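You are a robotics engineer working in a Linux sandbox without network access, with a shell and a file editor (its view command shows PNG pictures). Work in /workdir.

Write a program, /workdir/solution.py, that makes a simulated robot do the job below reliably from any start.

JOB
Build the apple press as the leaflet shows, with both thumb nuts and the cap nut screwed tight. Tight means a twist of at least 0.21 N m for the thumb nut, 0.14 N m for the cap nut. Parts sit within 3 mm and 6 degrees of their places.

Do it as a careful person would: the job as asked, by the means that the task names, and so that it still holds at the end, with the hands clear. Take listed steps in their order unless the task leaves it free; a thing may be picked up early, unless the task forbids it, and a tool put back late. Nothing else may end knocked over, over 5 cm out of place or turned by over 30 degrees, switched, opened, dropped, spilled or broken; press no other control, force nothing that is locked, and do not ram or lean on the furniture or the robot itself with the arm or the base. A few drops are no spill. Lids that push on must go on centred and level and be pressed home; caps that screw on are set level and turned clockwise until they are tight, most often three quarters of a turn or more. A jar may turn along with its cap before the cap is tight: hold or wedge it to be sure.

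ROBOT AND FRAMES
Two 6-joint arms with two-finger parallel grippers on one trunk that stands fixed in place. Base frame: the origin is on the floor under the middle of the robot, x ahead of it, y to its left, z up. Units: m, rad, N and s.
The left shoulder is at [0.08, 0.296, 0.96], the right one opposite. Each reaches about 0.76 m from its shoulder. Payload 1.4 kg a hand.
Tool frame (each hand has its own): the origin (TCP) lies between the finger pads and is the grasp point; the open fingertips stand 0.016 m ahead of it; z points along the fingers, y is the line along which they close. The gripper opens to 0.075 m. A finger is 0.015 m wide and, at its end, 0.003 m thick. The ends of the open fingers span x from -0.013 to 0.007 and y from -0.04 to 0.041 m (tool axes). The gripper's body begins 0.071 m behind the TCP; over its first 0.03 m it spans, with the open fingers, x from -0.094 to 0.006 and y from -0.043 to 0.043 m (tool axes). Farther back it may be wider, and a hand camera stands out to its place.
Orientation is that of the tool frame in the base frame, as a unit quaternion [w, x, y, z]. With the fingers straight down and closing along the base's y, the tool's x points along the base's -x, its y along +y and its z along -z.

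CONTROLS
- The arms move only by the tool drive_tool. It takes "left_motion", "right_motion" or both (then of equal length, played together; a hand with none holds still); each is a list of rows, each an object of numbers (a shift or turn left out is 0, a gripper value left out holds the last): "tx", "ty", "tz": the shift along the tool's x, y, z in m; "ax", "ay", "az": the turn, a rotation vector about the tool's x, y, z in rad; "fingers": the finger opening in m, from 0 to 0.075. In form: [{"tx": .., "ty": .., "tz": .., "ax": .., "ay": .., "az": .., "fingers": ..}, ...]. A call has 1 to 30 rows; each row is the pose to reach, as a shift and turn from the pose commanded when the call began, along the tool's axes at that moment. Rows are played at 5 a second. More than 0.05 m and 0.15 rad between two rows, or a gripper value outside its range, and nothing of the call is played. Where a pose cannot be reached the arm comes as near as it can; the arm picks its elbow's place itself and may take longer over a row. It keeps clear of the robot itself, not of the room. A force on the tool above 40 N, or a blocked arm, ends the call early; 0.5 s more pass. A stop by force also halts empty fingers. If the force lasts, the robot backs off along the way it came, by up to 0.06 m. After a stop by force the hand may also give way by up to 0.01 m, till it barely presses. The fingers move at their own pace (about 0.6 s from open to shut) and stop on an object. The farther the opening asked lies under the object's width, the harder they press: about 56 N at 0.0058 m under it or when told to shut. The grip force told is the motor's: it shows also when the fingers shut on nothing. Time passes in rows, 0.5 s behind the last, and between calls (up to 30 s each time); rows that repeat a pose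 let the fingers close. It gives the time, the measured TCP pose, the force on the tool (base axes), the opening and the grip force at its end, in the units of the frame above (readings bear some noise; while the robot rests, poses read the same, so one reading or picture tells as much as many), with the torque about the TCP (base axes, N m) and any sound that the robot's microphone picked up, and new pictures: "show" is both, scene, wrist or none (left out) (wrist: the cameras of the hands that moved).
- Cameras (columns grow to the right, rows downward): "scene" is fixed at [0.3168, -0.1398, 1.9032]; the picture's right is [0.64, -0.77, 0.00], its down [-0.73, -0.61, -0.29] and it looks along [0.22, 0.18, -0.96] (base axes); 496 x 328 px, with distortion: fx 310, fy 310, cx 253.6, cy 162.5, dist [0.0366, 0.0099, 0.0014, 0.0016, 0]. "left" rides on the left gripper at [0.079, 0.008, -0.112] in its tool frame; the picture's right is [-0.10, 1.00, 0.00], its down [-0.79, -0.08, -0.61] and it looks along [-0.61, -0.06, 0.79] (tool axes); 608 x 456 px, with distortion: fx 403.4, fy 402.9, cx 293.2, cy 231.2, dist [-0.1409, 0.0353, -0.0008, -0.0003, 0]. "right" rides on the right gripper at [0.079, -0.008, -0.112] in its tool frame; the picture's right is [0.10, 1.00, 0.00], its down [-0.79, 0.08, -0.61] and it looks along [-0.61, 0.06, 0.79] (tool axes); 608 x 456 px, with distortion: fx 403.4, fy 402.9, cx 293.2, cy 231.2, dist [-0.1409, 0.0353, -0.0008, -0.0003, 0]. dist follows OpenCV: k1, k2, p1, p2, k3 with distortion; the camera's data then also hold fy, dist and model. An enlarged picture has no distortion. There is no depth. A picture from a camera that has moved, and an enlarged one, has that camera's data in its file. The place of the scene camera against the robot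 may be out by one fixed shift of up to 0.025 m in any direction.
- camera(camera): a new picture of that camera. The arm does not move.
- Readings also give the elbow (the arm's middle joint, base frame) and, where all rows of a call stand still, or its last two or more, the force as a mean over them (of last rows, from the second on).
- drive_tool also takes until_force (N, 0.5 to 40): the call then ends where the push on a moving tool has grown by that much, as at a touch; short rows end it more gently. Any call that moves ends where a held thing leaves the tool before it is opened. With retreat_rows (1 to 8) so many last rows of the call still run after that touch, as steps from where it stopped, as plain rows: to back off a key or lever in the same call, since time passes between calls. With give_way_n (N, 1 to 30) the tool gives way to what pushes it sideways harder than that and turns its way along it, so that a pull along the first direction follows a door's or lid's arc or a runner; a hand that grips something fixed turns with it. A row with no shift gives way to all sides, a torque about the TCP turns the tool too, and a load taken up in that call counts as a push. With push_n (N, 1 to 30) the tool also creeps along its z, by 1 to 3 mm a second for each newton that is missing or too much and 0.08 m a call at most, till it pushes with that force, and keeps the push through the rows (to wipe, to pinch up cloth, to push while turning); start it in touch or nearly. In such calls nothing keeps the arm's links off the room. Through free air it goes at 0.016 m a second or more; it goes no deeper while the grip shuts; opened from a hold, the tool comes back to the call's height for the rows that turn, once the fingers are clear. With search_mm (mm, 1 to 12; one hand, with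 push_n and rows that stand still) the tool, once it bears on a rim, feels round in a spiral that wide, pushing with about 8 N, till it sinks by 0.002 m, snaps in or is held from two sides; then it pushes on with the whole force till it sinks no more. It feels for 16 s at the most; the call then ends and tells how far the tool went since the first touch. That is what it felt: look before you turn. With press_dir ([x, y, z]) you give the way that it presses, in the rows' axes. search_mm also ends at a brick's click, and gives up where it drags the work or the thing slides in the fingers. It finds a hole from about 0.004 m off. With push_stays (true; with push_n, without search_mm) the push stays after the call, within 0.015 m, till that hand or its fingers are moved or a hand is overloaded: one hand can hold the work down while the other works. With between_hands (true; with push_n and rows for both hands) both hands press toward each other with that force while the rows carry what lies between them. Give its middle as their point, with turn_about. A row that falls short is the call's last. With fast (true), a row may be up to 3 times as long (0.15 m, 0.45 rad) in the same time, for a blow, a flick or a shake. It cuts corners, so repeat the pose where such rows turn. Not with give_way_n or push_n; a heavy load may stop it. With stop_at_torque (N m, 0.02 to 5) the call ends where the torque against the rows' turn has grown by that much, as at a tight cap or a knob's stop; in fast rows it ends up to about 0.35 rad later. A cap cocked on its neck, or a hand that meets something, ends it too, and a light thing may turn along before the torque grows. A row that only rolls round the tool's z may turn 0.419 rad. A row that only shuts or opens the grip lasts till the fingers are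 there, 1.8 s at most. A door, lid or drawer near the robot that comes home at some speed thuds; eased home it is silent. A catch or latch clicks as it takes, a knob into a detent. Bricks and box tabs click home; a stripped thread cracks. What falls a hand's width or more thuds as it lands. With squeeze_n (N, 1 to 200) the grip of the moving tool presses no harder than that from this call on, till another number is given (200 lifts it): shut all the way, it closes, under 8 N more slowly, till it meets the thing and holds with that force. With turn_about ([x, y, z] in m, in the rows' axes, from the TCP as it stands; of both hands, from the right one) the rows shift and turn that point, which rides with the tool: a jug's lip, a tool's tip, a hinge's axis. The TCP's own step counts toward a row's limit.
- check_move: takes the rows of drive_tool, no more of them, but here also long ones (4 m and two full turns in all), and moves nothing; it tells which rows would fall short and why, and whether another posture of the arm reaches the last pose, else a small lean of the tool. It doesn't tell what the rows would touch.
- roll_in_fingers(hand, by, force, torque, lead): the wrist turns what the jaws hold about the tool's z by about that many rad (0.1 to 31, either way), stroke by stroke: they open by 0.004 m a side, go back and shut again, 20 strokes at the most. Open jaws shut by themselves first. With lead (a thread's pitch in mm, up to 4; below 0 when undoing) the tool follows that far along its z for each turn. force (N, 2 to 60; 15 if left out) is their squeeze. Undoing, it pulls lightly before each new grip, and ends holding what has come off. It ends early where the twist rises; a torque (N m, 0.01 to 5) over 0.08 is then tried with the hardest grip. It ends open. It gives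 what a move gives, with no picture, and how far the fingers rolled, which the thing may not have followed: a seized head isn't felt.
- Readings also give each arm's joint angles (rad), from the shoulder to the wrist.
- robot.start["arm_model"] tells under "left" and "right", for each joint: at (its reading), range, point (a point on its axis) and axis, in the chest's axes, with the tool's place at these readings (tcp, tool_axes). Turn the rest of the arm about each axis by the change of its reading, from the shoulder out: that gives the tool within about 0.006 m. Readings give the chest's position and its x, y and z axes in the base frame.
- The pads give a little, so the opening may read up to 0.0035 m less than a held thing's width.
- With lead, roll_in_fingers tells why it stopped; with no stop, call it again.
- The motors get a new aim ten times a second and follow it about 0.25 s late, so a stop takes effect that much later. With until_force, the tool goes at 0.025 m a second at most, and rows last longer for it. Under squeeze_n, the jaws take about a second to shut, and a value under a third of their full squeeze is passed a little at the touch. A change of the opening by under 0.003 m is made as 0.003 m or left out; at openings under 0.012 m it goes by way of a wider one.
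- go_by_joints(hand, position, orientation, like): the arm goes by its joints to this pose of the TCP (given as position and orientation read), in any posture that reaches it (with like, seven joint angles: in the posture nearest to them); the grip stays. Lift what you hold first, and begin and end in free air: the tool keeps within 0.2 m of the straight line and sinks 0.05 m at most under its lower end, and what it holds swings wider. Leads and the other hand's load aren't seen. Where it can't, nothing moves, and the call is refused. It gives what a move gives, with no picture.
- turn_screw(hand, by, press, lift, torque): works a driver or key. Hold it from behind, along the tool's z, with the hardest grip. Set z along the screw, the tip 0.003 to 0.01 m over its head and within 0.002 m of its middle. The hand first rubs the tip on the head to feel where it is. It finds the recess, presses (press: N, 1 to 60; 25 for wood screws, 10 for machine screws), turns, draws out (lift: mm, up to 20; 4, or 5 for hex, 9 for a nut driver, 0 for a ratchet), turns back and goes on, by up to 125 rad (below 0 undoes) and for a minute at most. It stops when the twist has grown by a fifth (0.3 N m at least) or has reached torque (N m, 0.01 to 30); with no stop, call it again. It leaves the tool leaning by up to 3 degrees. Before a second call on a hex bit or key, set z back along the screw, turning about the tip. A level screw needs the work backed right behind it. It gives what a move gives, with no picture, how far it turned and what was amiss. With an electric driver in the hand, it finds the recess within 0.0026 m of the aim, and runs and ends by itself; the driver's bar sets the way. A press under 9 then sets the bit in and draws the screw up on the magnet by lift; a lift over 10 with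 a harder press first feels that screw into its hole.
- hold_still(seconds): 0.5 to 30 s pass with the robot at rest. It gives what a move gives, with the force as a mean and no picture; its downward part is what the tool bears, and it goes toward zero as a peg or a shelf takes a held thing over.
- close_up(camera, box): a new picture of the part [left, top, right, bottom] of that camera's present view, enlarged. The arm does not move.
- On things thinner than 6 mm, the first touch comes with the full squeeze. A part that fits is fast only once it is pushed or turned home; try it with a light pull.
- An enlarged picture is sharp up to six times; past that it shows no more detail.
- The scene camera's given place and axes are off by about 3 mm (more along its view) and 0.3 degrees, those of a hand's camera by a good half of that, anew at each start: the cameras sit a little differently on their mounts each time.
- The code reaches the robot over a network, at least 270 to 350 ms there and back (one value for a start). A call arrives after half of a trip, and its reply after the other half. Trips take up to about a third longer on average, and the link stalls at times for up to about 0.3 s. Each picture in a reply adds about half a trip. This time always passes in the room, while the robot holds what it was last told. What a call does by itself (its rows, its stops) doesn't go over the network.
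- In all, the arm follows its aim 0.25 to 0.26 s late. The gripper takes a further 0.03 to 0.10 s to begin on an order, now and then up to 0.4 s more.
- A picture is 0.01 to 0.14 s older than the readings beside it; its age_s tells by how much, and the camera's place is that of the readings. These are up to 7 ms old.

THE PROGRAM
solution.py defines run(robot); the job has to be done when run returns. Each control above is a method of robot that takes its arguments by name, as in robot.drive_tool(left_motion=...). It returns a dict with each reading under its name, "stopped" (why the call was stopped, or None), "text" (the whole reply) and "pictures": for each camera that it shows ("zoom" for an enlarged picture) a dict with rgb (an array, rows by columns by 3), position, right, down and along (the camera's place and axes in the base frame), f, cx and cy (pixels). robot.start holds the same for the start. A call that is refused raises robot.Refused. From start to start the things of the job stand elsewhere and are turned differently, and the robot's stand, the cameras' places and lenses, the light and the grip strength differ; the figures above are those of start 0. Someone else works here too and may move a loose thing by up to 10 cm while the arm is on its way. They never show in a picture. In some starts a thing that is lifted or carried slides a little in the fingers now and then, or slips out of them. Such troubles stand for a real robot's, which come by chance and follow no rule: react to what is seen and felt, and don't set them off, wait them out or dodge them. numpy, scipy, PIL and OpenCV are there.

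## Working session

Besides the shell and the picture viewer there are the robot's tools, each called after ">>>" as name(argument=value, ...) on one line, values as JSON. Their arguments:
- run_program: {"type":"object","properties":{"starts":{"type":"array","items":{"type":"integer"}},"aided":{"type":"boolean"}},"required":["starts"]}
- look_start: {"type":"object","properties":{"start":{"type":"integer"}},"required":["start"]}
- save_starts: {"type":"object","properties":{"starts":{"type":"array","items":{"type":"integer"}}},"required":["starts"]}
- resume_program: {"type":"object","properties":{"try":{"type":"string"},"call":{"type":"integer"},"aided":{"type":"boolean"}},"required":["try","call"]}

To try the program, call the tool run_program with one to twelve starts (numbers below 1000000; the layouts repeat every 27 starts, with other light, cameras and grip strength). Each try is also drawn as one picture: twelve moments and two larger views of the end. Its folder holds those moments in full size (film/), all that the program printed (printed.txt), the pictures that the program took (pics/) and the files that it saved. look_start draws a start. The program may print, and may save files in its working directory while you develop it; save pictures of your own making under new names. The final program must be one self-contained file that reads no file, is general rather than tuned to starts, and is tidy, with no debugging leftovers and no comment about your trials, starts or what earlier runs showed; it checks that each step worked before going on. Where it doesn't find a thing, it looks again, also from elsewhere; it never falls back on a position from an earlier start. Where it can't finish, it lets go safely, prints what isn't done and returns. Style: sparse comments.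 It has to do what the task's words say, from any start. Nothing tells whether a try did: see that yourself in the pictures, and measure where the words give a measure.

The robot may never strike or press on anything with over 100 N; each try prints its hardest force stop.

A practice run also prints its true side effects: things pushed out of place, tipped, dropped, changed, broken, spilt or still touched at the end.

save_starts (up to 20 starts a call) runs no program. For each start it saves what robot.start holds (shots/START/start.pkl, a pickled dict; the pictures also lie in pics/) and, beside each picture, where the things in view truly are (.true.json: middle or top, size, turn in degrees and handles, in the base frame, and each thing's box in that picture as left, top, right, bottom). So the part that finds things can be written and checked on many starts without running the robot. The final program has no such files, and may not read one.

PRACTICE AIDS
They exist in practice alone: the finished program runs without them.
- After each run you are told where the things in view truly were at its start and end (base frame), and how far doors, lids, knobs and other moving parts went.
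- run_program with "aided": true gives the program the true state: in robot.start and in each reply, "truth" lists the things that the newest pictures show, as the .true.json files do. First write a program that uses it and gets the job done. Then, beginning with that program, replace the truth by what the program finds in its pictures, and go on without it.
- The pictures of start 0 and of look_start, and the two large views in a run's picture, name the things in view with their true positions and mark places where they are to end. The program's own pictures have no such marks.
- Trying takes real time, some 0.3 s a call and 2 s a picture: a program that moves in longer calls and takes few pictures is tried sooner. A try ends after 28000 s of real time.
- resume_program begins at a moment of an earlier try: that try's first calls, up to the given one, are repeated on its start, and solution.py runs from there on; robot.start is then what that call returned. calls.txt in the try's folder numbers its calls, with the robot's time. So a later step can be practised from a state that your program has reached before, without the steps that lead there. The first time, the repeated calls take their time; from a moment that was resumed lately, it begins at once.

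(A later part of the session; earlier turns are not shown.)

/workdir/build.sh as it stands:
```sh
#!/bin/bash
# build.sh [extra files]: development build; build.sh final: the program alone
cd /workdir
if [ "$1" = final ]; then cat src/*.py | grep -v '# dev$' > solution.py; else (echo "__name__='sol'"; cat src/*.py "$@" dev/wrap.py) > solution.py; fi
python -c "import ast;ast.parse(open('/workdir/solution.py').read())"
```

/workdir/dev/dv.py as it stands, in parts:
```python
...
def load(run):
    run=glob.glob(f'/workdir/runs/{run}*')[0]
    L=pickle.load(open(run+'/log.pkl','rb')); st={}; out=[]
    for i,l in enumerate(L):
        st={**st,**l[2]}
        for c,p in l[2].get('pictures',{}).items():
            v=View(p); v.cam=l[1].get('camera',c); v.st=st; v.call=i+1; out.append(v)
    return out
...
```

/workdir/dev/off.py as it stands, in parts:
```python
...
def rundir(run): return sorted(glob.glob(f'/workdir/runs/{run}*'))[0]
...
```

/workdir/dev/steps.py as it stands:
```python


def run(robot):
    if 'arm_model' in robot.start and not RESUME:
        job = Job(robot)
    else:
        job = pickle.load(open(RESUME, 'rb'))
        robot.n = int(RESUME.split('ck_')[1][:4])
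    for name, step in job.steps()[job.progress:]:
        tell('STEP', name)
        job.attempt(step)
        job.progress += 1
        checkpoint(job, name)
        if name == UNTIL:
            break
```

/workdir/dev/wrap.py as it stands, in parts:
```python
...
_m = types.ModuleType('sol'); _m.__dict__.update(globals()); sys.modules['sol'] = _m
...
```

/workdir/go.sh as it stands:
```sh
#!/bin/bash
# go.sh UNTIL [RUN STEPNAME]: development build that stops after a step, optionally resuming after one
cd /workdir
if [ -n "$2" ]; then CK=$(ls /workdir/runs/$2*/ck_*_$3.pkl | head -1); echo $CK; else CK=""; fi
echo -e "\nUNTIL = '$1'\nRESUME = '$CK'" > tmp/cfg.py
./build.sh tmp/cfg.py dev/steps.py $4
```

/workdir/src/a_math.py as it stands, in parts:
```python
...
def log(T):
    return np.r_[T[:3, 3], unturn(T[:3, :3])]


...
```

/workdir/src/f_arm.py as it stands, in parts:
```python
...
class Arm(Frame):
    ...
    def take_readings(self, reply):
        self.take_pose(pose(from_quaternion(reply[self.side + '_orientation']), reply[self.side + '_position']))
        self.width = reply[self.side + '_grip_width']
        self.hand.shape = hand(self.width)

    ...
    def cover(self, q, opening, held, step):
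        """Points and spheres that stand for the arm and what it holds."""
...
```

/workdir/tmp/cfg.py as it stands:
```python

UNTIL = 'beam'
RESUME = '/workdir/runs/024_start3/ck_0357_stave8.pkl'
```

```bash
cd /workdir && ls start0/pics pics runs tmp dev | head -200; cat tmp/x3.py; cat dev/off.py
```

```text
dev:
base.py
dv.py
ed.py
geo.py
kin.py
off.py
parts.py
steps.py
wrap.py

pics:

runs:
003_start1
004_start1
005_start0
006_start0
007_start0
008_start12
008_start19
009_start0
009_start16
009_start25
009_start7
010_start0
011_start0
012_start0
013_start0
014_start0
014_start9
015_start0
015_start9
016_start9
017_start16
017_start20
017_start3
017_start8
018_start0
018_start3
019_start0
020_start0
020_start9
021_start0
021_start3
022_start0
022_start3
023_start0
024_start0
024_start3
025_start3
026_start0
027_start3
028_start0
029_start0

start0/pics:
000_left.json
000_left.png
000_right.json
000_right.png
000_scene.json
000_scene.png

tmp:
a.png
a1.py
a10.py
a11.py
a2.py
a3.py
a3b.py
a3c.py
a4.py
a5.py
a6.py
a7.py
a8.py
a9.py
b.png
b.sh
cfg.py
chk.py
ck_0034_look.pkl
ck_0044_stand.pkl
ck_0071_ring.pkl
ck_0097_stave1.pkl
d1.py
d2.py
dry.py
dry2.py
e.py
e1.py
e2.py
e3.py
e4.py
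f1.py
f2.py
f3.py
g1.py
g2.py
lag.py
m0.png
m1.png
m2.png
mont.py
mv.py
mv2.py
n.sh
o1.txt
o2.txt
ov.py
p1.py
p2.py
p3.py
p4.py
pics.py
poses.pkl
r1.py
r2.py
r3.py
r4.py
r5.py
r6.py
r7.py
reach.py
rows.pkl
s.png
s1.png
sheet.py
stiff.py
t1.py
t2.py
t3.py
t4.py
tr.py
x1.py
x2.py
x3.py

def run(robot):
    job = Job(robot); job.world.floor = TABLE + 0.1
    arm = job.left
    arm.follow(arm.timed([arm.angles, arm.solve(leaning((0.5, 0.16, 1.06), -0.3, 35 * DEG))[0]]))
    arm.adrift = True; arm.anchor()
    R = []
    def go(tag, lag, rows, hold=1):
        q0 = arm.q.copy(); c0 = arm.command.copy(); last = q0 + np.array(lag) * 1e-3
        r = arm.send(list(np.linspace(c0, last, rows + 1)[1:]) + [last] * hold, None, {})
        R.append((tag, rows, q0, arm.q.copy(), c0, last, np.array(r['left_joint angles'])[JOINTS], r['left_contact_force']))
    for o2 in (-5, -10, 0):
        go('centre', [0, -2, o2, 0, 0, 0], 4)
        for l1 in (10, 15, 20, -10, -15, -20, 15, -15):
            go('band', [0, l1, o2, 0, 0, 0], 4)
        for k in range(4):
            for rows in (2, 6):
                go('centre', [0, -2, o2, 0, 0, 0], 3)
                go('down', [0, 45, o2, 0, 0, 0], rows)
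                go('centre', [0, -2, o2, 0, 0, 0], 3)
                go('up', [0, -45, o2, 0, 0, 0], rows)
    go('centre', [0, -2, -5, 0, 0, 0], 4)
    for k in range(6):
        r = robot.hold_still(seconds=3); q0 = arm.q.copy(); arm.take_readings(r); R.append(('still', 0, q0, arm.q.copy(), arm.command, arm.command, np.array(r['left_joint angles'])[JOINTS], r['left_contact_force']))
        if k == 2: go('band', [0, 15, -5, 0, 0, 0], 4)
    pickle.dump(R, open('R.pkl', 'wb'))
# offline helpers: exec this after building
import glob, os, json, sys
__name__ = 'sol'
exec(compile(open('/workdir/solution.py').read(), '/workdir/solution.py', 'exec'))
def rundir(run): return sorted(glob.glob(f'/workdir/runs/{run}*'))[0]
def unpack(r):
    r = dict(r)
    if 'pictures' in r: r['pictures'] = {c: {**p, 'rgb': cv2.imdecode(p['rgb'], 1)} for c, p in r['pictures'].items()}
    return r
class Done(BaseException): pass
class Fake:
    fake = True
    class Refused(Exception): pass
    def __init__(self, run, stop=10**9):
        self.L, self.M = pickle.load(open(rundir(run) + '/log.pkl', 'rb')); self.start = unpack(self.L[0][2]); self.i = 0; self.stop = stop
    def __getattr__(self, name):
        def call(**kw):
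            self.i += 1
            if self.i >= len(self.L) or self.i > self.stop: raise Done()
            n, _, r, _ = self.L[self.i]
            if (n in ('camera', 'close_up')) != (name in ('camera', 'close_up')): print('DIVERGED at', self.i, n, name); raise Done()
            if 'refused' in r: raise self.Refused(r['refused'])
            r = unpack(r)
            if r.get('pictures'): p = list(r['pictures'].values())[0]; r['pictures'] = {k: p for k in ('zoom', 'left', 'right', 'scene')}
            return r
        return call
def replay(run_, stop=10**9):
    try: run(Fake(run_, stop))
    except Done: pass
def canvas(view, sc=1.0, gam=0.7):
    im = (255 * (view.rgb[:, :, ::-1] / 255.) ** gam).astype(np.uint8)
    return cv2.resize(im, None, fx=sc, fy=sc, interpolation=cv2.INTER_CUBIC if sc >= 1 else cv2.INTER_AREA)
def draw(im, m, sc=1.0, col=(0, 255, 0), T=None):
    if not hasattr(m, 'P'): return im
    for u in m.view.pixels(apply(m.T if T is None else T, m.P)): cv2.circle(im, tuple(np.round(((u + .5) * sc - .5) * 16).astype(int)), 11, col, -1, cv2.LINE_AA, 4)
    return im
def sheet(I, cols, name='tmp/s.png'):
    H = max(i.shape[0] for i in I); W = max(i.shape[1] for i in I)
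    I = [cv2.copyMakeBorder(i, 0, H - i.shape[0], 0, W - i.shape[1], 0) for i in I]
    while len(I) % cols: I.append(I[0] * 0)
    cv2.imwrite('/workdir/' + name, np.vstack([np.hstack(I[i:i + cols]) for i in range(0, len(I), cols)]))
def truth_of(s):
    T = {}
    for c in ('scene', 'left', 'right'):
        for t in json.load(open(f'/workdir/shots/{s % 27}/pics/000_{c}.true.json'))['things']: T.setdefault(t['name'], set()).add((*t['centre'], t['yaw']))
    return T
class Shot:
    def __init__(self, s): self.start = pickle.load(open(f'/workdir/shots/{s}/start.pkl', 'rb'))
import inspect, io, contextlib
def views_of(run_):
    """replays a run; gives {call: (view, camera pose, hand shape, hand pose)} and the world"""
    V = {}; W = []; old = Eyes.shoot
    def shoot(self, camera, *a, **k):
        v = old(self, camera, *a, **k); W[:] = [self.world]
        arm = camera.parent; v.T = camera.T.copy(); v.hand = [(arm.hand.shape, arm.T.copy())] if arm else []; V[_m.ROBOT.n] = v
        return v
    Eyes.shoot = shoot
    global HOOK
    def HOOK(w, v, b, m): v.T = v.camera.T.copy()
    with contextlib.redirect_stdout(io.StringIO()): replay(run_)
    Eyes.shoot = old
    return V, W[0]
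def seen_points(v, sh, T, others=(), px=5):
    eye = inv(T)[:3, 3]; P, D = sh.outline(eye, px * norm(eye - sh.centre) / v.f[0]); C = apply(T, P); uv = v.pixels(C)
    ok = v.inside(uv) & (C[:, 2] > 0.02); i = np.flatnonzero(ok); ok[i] = ~sh.hides(P[i], eye)
    for o, To in list(v.hand) + list(others):
        To = inv(To) @ v.T; i = np.flatnonzero(ok); ok[i] = ~o.hides(apply(To, C[i]), To[:3, 3], 0.3 * MM)
    t = v.pixels(apply(T, P + 1e-4 * D)) - uv; t /= norm(t)[:, None] + 1e-12
    return P, uv, np.c_[t[:, 1], -t[:, 0]], ok
def fit_dims(make, views, B, free, par={}, sched=(10, 7, 5, 3, 2, 1.5, 1.2), others=(), body_sd=(5, .3, .05, 3), view_sd=(0.7, 0.1), wp=0.2):
    par = {**{k: p.default for k, p in inspect.signature(make).parameters.items()}, **par}; p0 = dict(par); nf = len(free); nv = len(views)
    X = np.zeros(6 + 6 * nv); Lw = np.r_[np.full(nf, wp), 1 / np.diag(spread(*body_sd)), np.tile(1 / np.diag(spread(view_sd[0], view_sd[0], view_sd[1], view_sd[1])), nv)] * 8
    def Tof(X, m): return exp(X[6 + 6 * m:12 + 6 * m]) @ inv(views[m].T) @ B @ exp(X[:6])
    div = Shape._divide
    for sig in sched:
        sh = make(**par); shs = [make(**{**par, k: par[k] + 0.02}) for k in free]; Js = []; pos = []; st = []
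        for m, v in enumerate(views):
            T = Tof(X, m); rec = []
            def d1(l, s): rec.append(div(l, s)); return rec[-1]
            Shape._divide = staticmethod(d1); P, uv, n, ok = seen_points(v, sh, T, others); J = np.zeros((len(P), nf + len(X))); eye = inv(T)[:3, 3]
            for k, s2 in enumerate(shs):
                it = iter(rec); Shape._divide = staticmethod(lambda l, s: next(it)); P2 = s2.outline(eye, 5 * norm(eye - sh.centre) / v.f[0])[0]
                if len(P2) == len(P): J[:, k] = ((v.pixels(apply(T, P2)) - uv) * n).sum(1) / 0.02
            Shape._divide = staticmethod(div)
            for k in list(range(6)) + list(range(6 + 6 * m, 12 + 6 * m)):
                X2 = X.copy(); X2[k] += 1e-5; J[:, nf + k] = ((v.pixels(apply(Tof(X2, m), P)) - uv) * n).sum(1) / 1e-5
            a, b = v.peaks(uv[ok], n[ok], 31); Js.append(J[ok]); pos.append(a); st.append(b)
        J = np.vstack(Js); pos = np.vstack(pos); a = np.vstack(st); x = np.zeros(J.shape[1]); off = np.r_[[par[k] - p0[k] for k in free], X]
        for it in range(8):
            w = a * np.exp(-.5 * ((pos - (J @ x)[:, None]) / sig) ** 2); Wt = w.sum(1); r = (w * pos).sum(1) / (Wt + 1e-9); Wt = Wt / (Wt + .15) / sig ** 2
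            H = (J.T * Wt) @ J + np.diag(Lw); x = np.linalg.solve(H, (J.T * Wt) @ r - Lw * off)
        for k, key in enumerate(free): par[key] += x[k]
        X += x[nf:]
    sd = np.sqrt(np.diag(np.linalg.inv(H)) * 8)
    print(' '.join(f'{k}={par[k]:.2f}({sd[i]:.2f})' for i, k in enumerate(free)), 'inl', round(float((Wt * sig ** 2).mean()), 2), 'body', mmdeg(exp(X[:6])))
    return par, [Tof(X, m) for m in range(nv)], B @ exp(X[:6])
def overlay(v, sh, T, sc=1.0, others=(), im=None, col=(0, 255, 0)):
    im = canvas(v, sc) if im is None else im; P, uv, n, ok = seen_points(v, sh, T, others, 5 / sc)
    for u in uv[ok]: cv2.circle(im, tuple(np.round(((u + .5) * sc - .5) * 16).astype(int)), 11, col, -1, cv2.LINE_AA, 4)
    return im
```

View /workdir/start0/pics/000_scene.png

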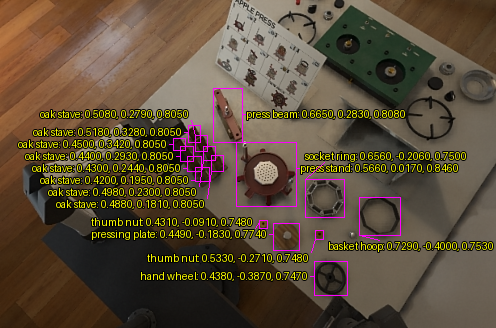

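```bash
cd /workdir && cat tmp/d2.py | head -30; cat tmp/b.sh tmp/n.sh; cat > tmp/h1.py <<'E'
exec(open('/workdir/dev/off.py').read())
import re
for run_ in ('024_start0','024_start3','027_start3','023_start0','022_start0','022_start3','021_start0','021_start3'):
    L,M=pickle.load(open(rundir(run_)+'/log.pkl','rb'))
    for i,(n,kw,r,t) in enumerate(L):
        if 'text' in r and ('other arm' in r['text'] or 'out of reach' in r['text']):
            print(run_,i,n,list(kw),[l for l in r['text'].split('\n') if 'other arm' in l or 'out of reach' in l])
E
./build.sh; python tmp/h1.py
```

```text
exec(open('/workdir/dev/off.py').read())
class R: n = 0; t = 0
_m.ROBOT = R()
job = pickle.load(open(glob.glob('/workdir/runs/022_start3/ck_*_ring.pkl')[0], 'rb'))
arm, ring, staves = job.left, job.one(RING), job.every(STAVE)
ring.rel = flat(z=0.0398)
pk = [P @ flat(57.15 * MM) for P in eight(0)]
ang = [round(np.degrees(np.arctan2(*((ring.T @ P - ring.T)[1::-1, 3])))) for P in pk]
print('rack picks')
for s in staves[:]:
    row = []
    for k in range(4):
        best = min(((g.cost + strain(arm, s.T @ g.T, 0.035), g.pitch / DEG) for g in stave_grips() if abs(g.heading - k * np.pi / 2) < 0.01))
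        row.append(f'{wrap(yaw_of(s.T) + k * np.pi / 2) / DEG:5.0f}: {best[0]:4.1f}@{best[1]:.0f}')
    print(s.T[:2, 3], *row)
for s, P in zip(staves, pk): s.put(ring, P, spread(1, 1, 1, 1))
for i, (s, P) in enumerate(zip(staves, pk)):
    print('pocket', ang[i])
    for k in range(4):
        for pitch in PITCHES:
            row = []
            for g in stave_grips():
                if abs(g.heading - k * np.pi / 2) < 0.01 and g.pitch == pitch:
                    T = s.T @ g.T; c = strain(arm, T, 0.035)
                    if c > 3.5: continue
                    q = arm.solve(T)[0]
                    top = max(h for h in np.arange(0, 0.16, 0.01) if arm.solve(moved(T, h * UP))[1] > 0.05)
                    gaps = [arm.clearance(q, g.loose, ig, 0.009, held=()) / MM for ig in (staves, [s])]
                    row.append(f'z{g.point[2] / MM:.0f} {gaps[0]:4.1f}/{gaps[1]:4.1f}'); info = f'{c:.1f} top {top:.2f}'
            if row: print('   ', 'WT'[k % 2], f'{wrap(yaw_of(s.T) + k * np.pi / 2) / DEG:4.0f} p{pitch / DEG:.0f}', info, *row)
#!/bin/bash
# brief notes: no good observations
/workdir/tmp/n.sh "$@" | grep -v ' ok \[' | sed 's/ sd \[.*//; s/np.float64//g'
#!/bin/bash
# n.sh RUN FROM [TO]
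awk -v a=$2 -v b=${3:-99999} '{n=substr($1,2,length($1)-2)+0; if (n>=a && n<=b) print}' /workdir/runs/$1*/notes.txt | grep -v 'proposal\|None stops so far' | sed 's/ [0-9.]*s$//; s/, / /g; s/  */ /g' | cut -c1-170Traceback (most recent call last):
  File "/workdir/tmp/h1.py", line 1, in <module>
    exec(open('/workdir/dev/off.py').read())
    ~~~~^^^^^^^^^^^^^^^^^^^^^^^^^^^^^^^^^^^^
  File "<string>", line 4, in <module>
  File "/workdir/solution.py", line 1876, in <module>
    _run = run
           ^^^
NameError: name 'run' is not defined
```

```bash
cd /workdir && ./go.sh look; python tmp/h1.py
```

```text
024_start0 110 drive_tool ['right_motion'] ['right hand out of reach, approached as far as the arm can: row 8 (row 8: the arm would meet the other arm; short by 0.006 m and 0.017 rad)']
024_start0 119 drive_tool ['left_motion'] ['left hand out of reach, approached as far as the arm can: row 1 (row 1: the arm would meet the other arm; short by 0.003 m and 0.017 rad)']
024_start0 120 drive_tool ['left_motion'] ['left hand out of reach, approached as far as the arm can: row 1 (row 1: the arm would meet the other arm; short by 0.009 m and 0.017 rad)']
```

```bash
cd /workdir && cat > tmp/h2.py <<'E'
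exec(open('/workdir/dev/off.py').read())
class R: n = 0; t = 0
_m.ROBOT = R()
job = pickle.load(open(glob.glob('/workdir/runs/024_start0/ck_*_ring.pkl')[0], 'rb'))
L,M=pickle.load(open(rundir('024_start0')+'/log.pkl','rb'))
print(len(L))
for i in range(104,124):
    n,kw,r,t=L[i]
    if 'left_position' not in r: continue
    for a in job.world.arms: a.take_readings(r)
    A,a=job.left.cover(job.left.angles,None,None,0.02); B,b=job.right.cover(job.right.angles,None,None,0.02)
    D=cdist(A,B)-a[:,None]-b; i0,j0=np.unravel_index(D.argmin(),D.shape)
    print(i,n,list(kw)[:1],r['left_position'],r['right_position'],r['left_contact_force'],r['right_contact_force'],round(D.min(),3),i0-len(A),j0-len(B), A[i0],B[j0])
E
python tmp/h2.py; tmp/b.sh 024_start0 100 124
```

```text
123
104 drive_tool ['left_motion'] [0.4953, 0.28, 0.8848] [0.4031, -0.0928, 0.9035] [0.3, -1.7, 4.1] [-0.1, -1.5, 2.1] 0.295 -132 -121 [0.47  0.244 0.989] [ 0.395 -0.041  1.005]
106 drive_tool ['left_motion'] [0.4955, 0.2826, 0.8608] [0.4031, -0.0928, 0.9033] [0.2, -1.0, 4.7] [-1.5, -1.7, 1.4] 0.297 -132 -121 [0.47  0.244 0.966] [ 0.395 -0.041  1.005]
107 drive_tool ['left_motion'] [0.4954, 0.2829, 0.8609] [0.403, -0.0928, 0.9033] [0.8, -1.3, 3.8] [-1.0, -0.5, 2.7] 0.297 -134 -121 [0.469 0.244 0.966] [ 0.395 -0.041  1.005]
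108 drive_tool ['left_motion'] [0.4943, 0.283, 0.8886] [0.403, -0.0928, 0.9031] [-0.6, -1.8, -5.6] [-0.5, -0.8, 1.9] 0.295 -134 -121 [0.469 0.244 0.993] [ 0.395 -0.041  1.005]
109 drive_tool ['left_motion'] [0.5797, 0.0284, 0.9404] [0.4028, -0.093, 0.9027] [-14.8, 4.2, 0.0] [-0.3, -1.0, 2.3] 0.15 -133 -124 [0.528 0.031 1.036] [ 0.406 -0.047  0.997]
110 drive_tool ['right_motion'] [0.5824, 0.0297, 0.9297] [0.4076, 0.0534, 0.9101] [-12.4, 3.2, -2.7] [-4.7, -9.9, -1.6] 0.078 -5 -122 [0.433 0.192 1.096] [0.415 0.092 1.031]
113 drive_tool ['left_motion'] [0.576, 0.0221, 0.9222] [0.408, 0.0492, 0.9097] [14.2, -1.8, 1.0] [-4.7, -7.2, -1.1] 0.079 -5 -122 [0.429 0.191 1.094] [0.415 0.089 1.03 ]
116 drive_tool ['left_motion'] [0.5744, 0.022, 0.9049] [0.4087, 0.0465, 0.9084] [7.1, 0.6, 2.0] [-3.5, -7.7, -1.7] 0.075 -5 -122 [0.429 0.19  1.086] [0.415 0.089 1.028]
119 drive_tool ['left_motion'] [0.5743, 0.0221, 0.9046] [0.4088, 0.0466, 0.9084] [1.7, 1.5, 2.2] [-3.1, -6.5, -1.2] 0.075 -5 -122 [0.429 0.19  1.086] [0.415 0.089 1.028]
120 drive_tool ['left_motion'] [0.5744, 0.0222, 0.9046] [0.4088, 0.0466, 0.9084] [4.2, 0.2, 2.1] [-3.2, -7.2, -0.8] 0.075 -5 -122 [0.429 0.19  1.086] [0.415 0.089 1.028]
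121 drive_tool ['left_motion'] [0.5789, 0.0219, 0.9202] [0.4087, 0.0469, 0.9085] [-11.8, 2.8, -2.4] [-2.2, -7.1, -1.0] 0.079 -5 -122 [0.428 0.19  1.093] [0.415 0.089 1.028]
122 drive_tool ['left_motion'] [0.5802, 0.0209, 0.9264] [0.4087, 0.047, 0.9085] [-0.7, 0.4, -0.5] [-3.5, -6.2, -1.4] 0.08 -5 -122 [0.428 0.19  1.095] [0.415 0.089 1.028]
[101] 206s error [0.7 1.2 0.8 -0.1 0.2 0.1]
[101] 206s STEP stave2
[101] 206s plan stave cost 5.0 pitch 55 width 14.0 [0. 0. 0.087]
[106] 218s reach miss [1.3 0.2 1.5] [-0.0 -0.0 0.3]
[107] 220s closed 13.0 of 14.0 56.0
[109] 229s stand by 0.31 [(1.64) (1.53) (1.4) (1.34)]
[112] 232s see left f527 stand: n=268 q=0.42 s=3.5 BAD [2.0 3.1 2.1 0.6 -0.2 -0.1]
[112] 232s error [-8.9 -14.0 44.0 -2.3 0.2 1.7]
[114] 236s see right f698 stand: n=485 q=0.46 s=2.2 BAD [0.4 0.2 0.0 0.0 0.0 0.0]
[115] 236s error [0.1 -1.2 30.6 1.0 0.6 -0.4]
[116] 240s crept to 22.8 0.0 [1.9 -1.1 16.7 0.9 0.1 -0.4] [7.1 0.6 2.0]
[117] 240s see right f783 stand: n=413 q=0.40 s=5.8 BAD [-1.4 -0.4 0.3 0.0 0.1 0.1]
[117] 240s see right f783 ring: n=232 q=0.50 s=5.2 BAD [0.3 1.1 -0.1 0.0 -0.0 0.1]
[118] 240s error [0.8 -2.4 16.7 0.8 0.2 -0.6]
[119] 242s crept to 14.8 1.5 [1.2 -2.3 16.1 0.9 0.2 -0.4] [1.7 1.5 2.2]
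[120] 243s lowered to 0.0 6 [0.7 -2.1 16.6 0.9 0.3 -0.4] [4.2 0.2 2.1]Traceback (most recent call last):
  File "/workdir/tmp/h2.py", line 8, in <module>
    n,kw,r,t=L[i]
             ~^^^
IndexError: list index out of range
```

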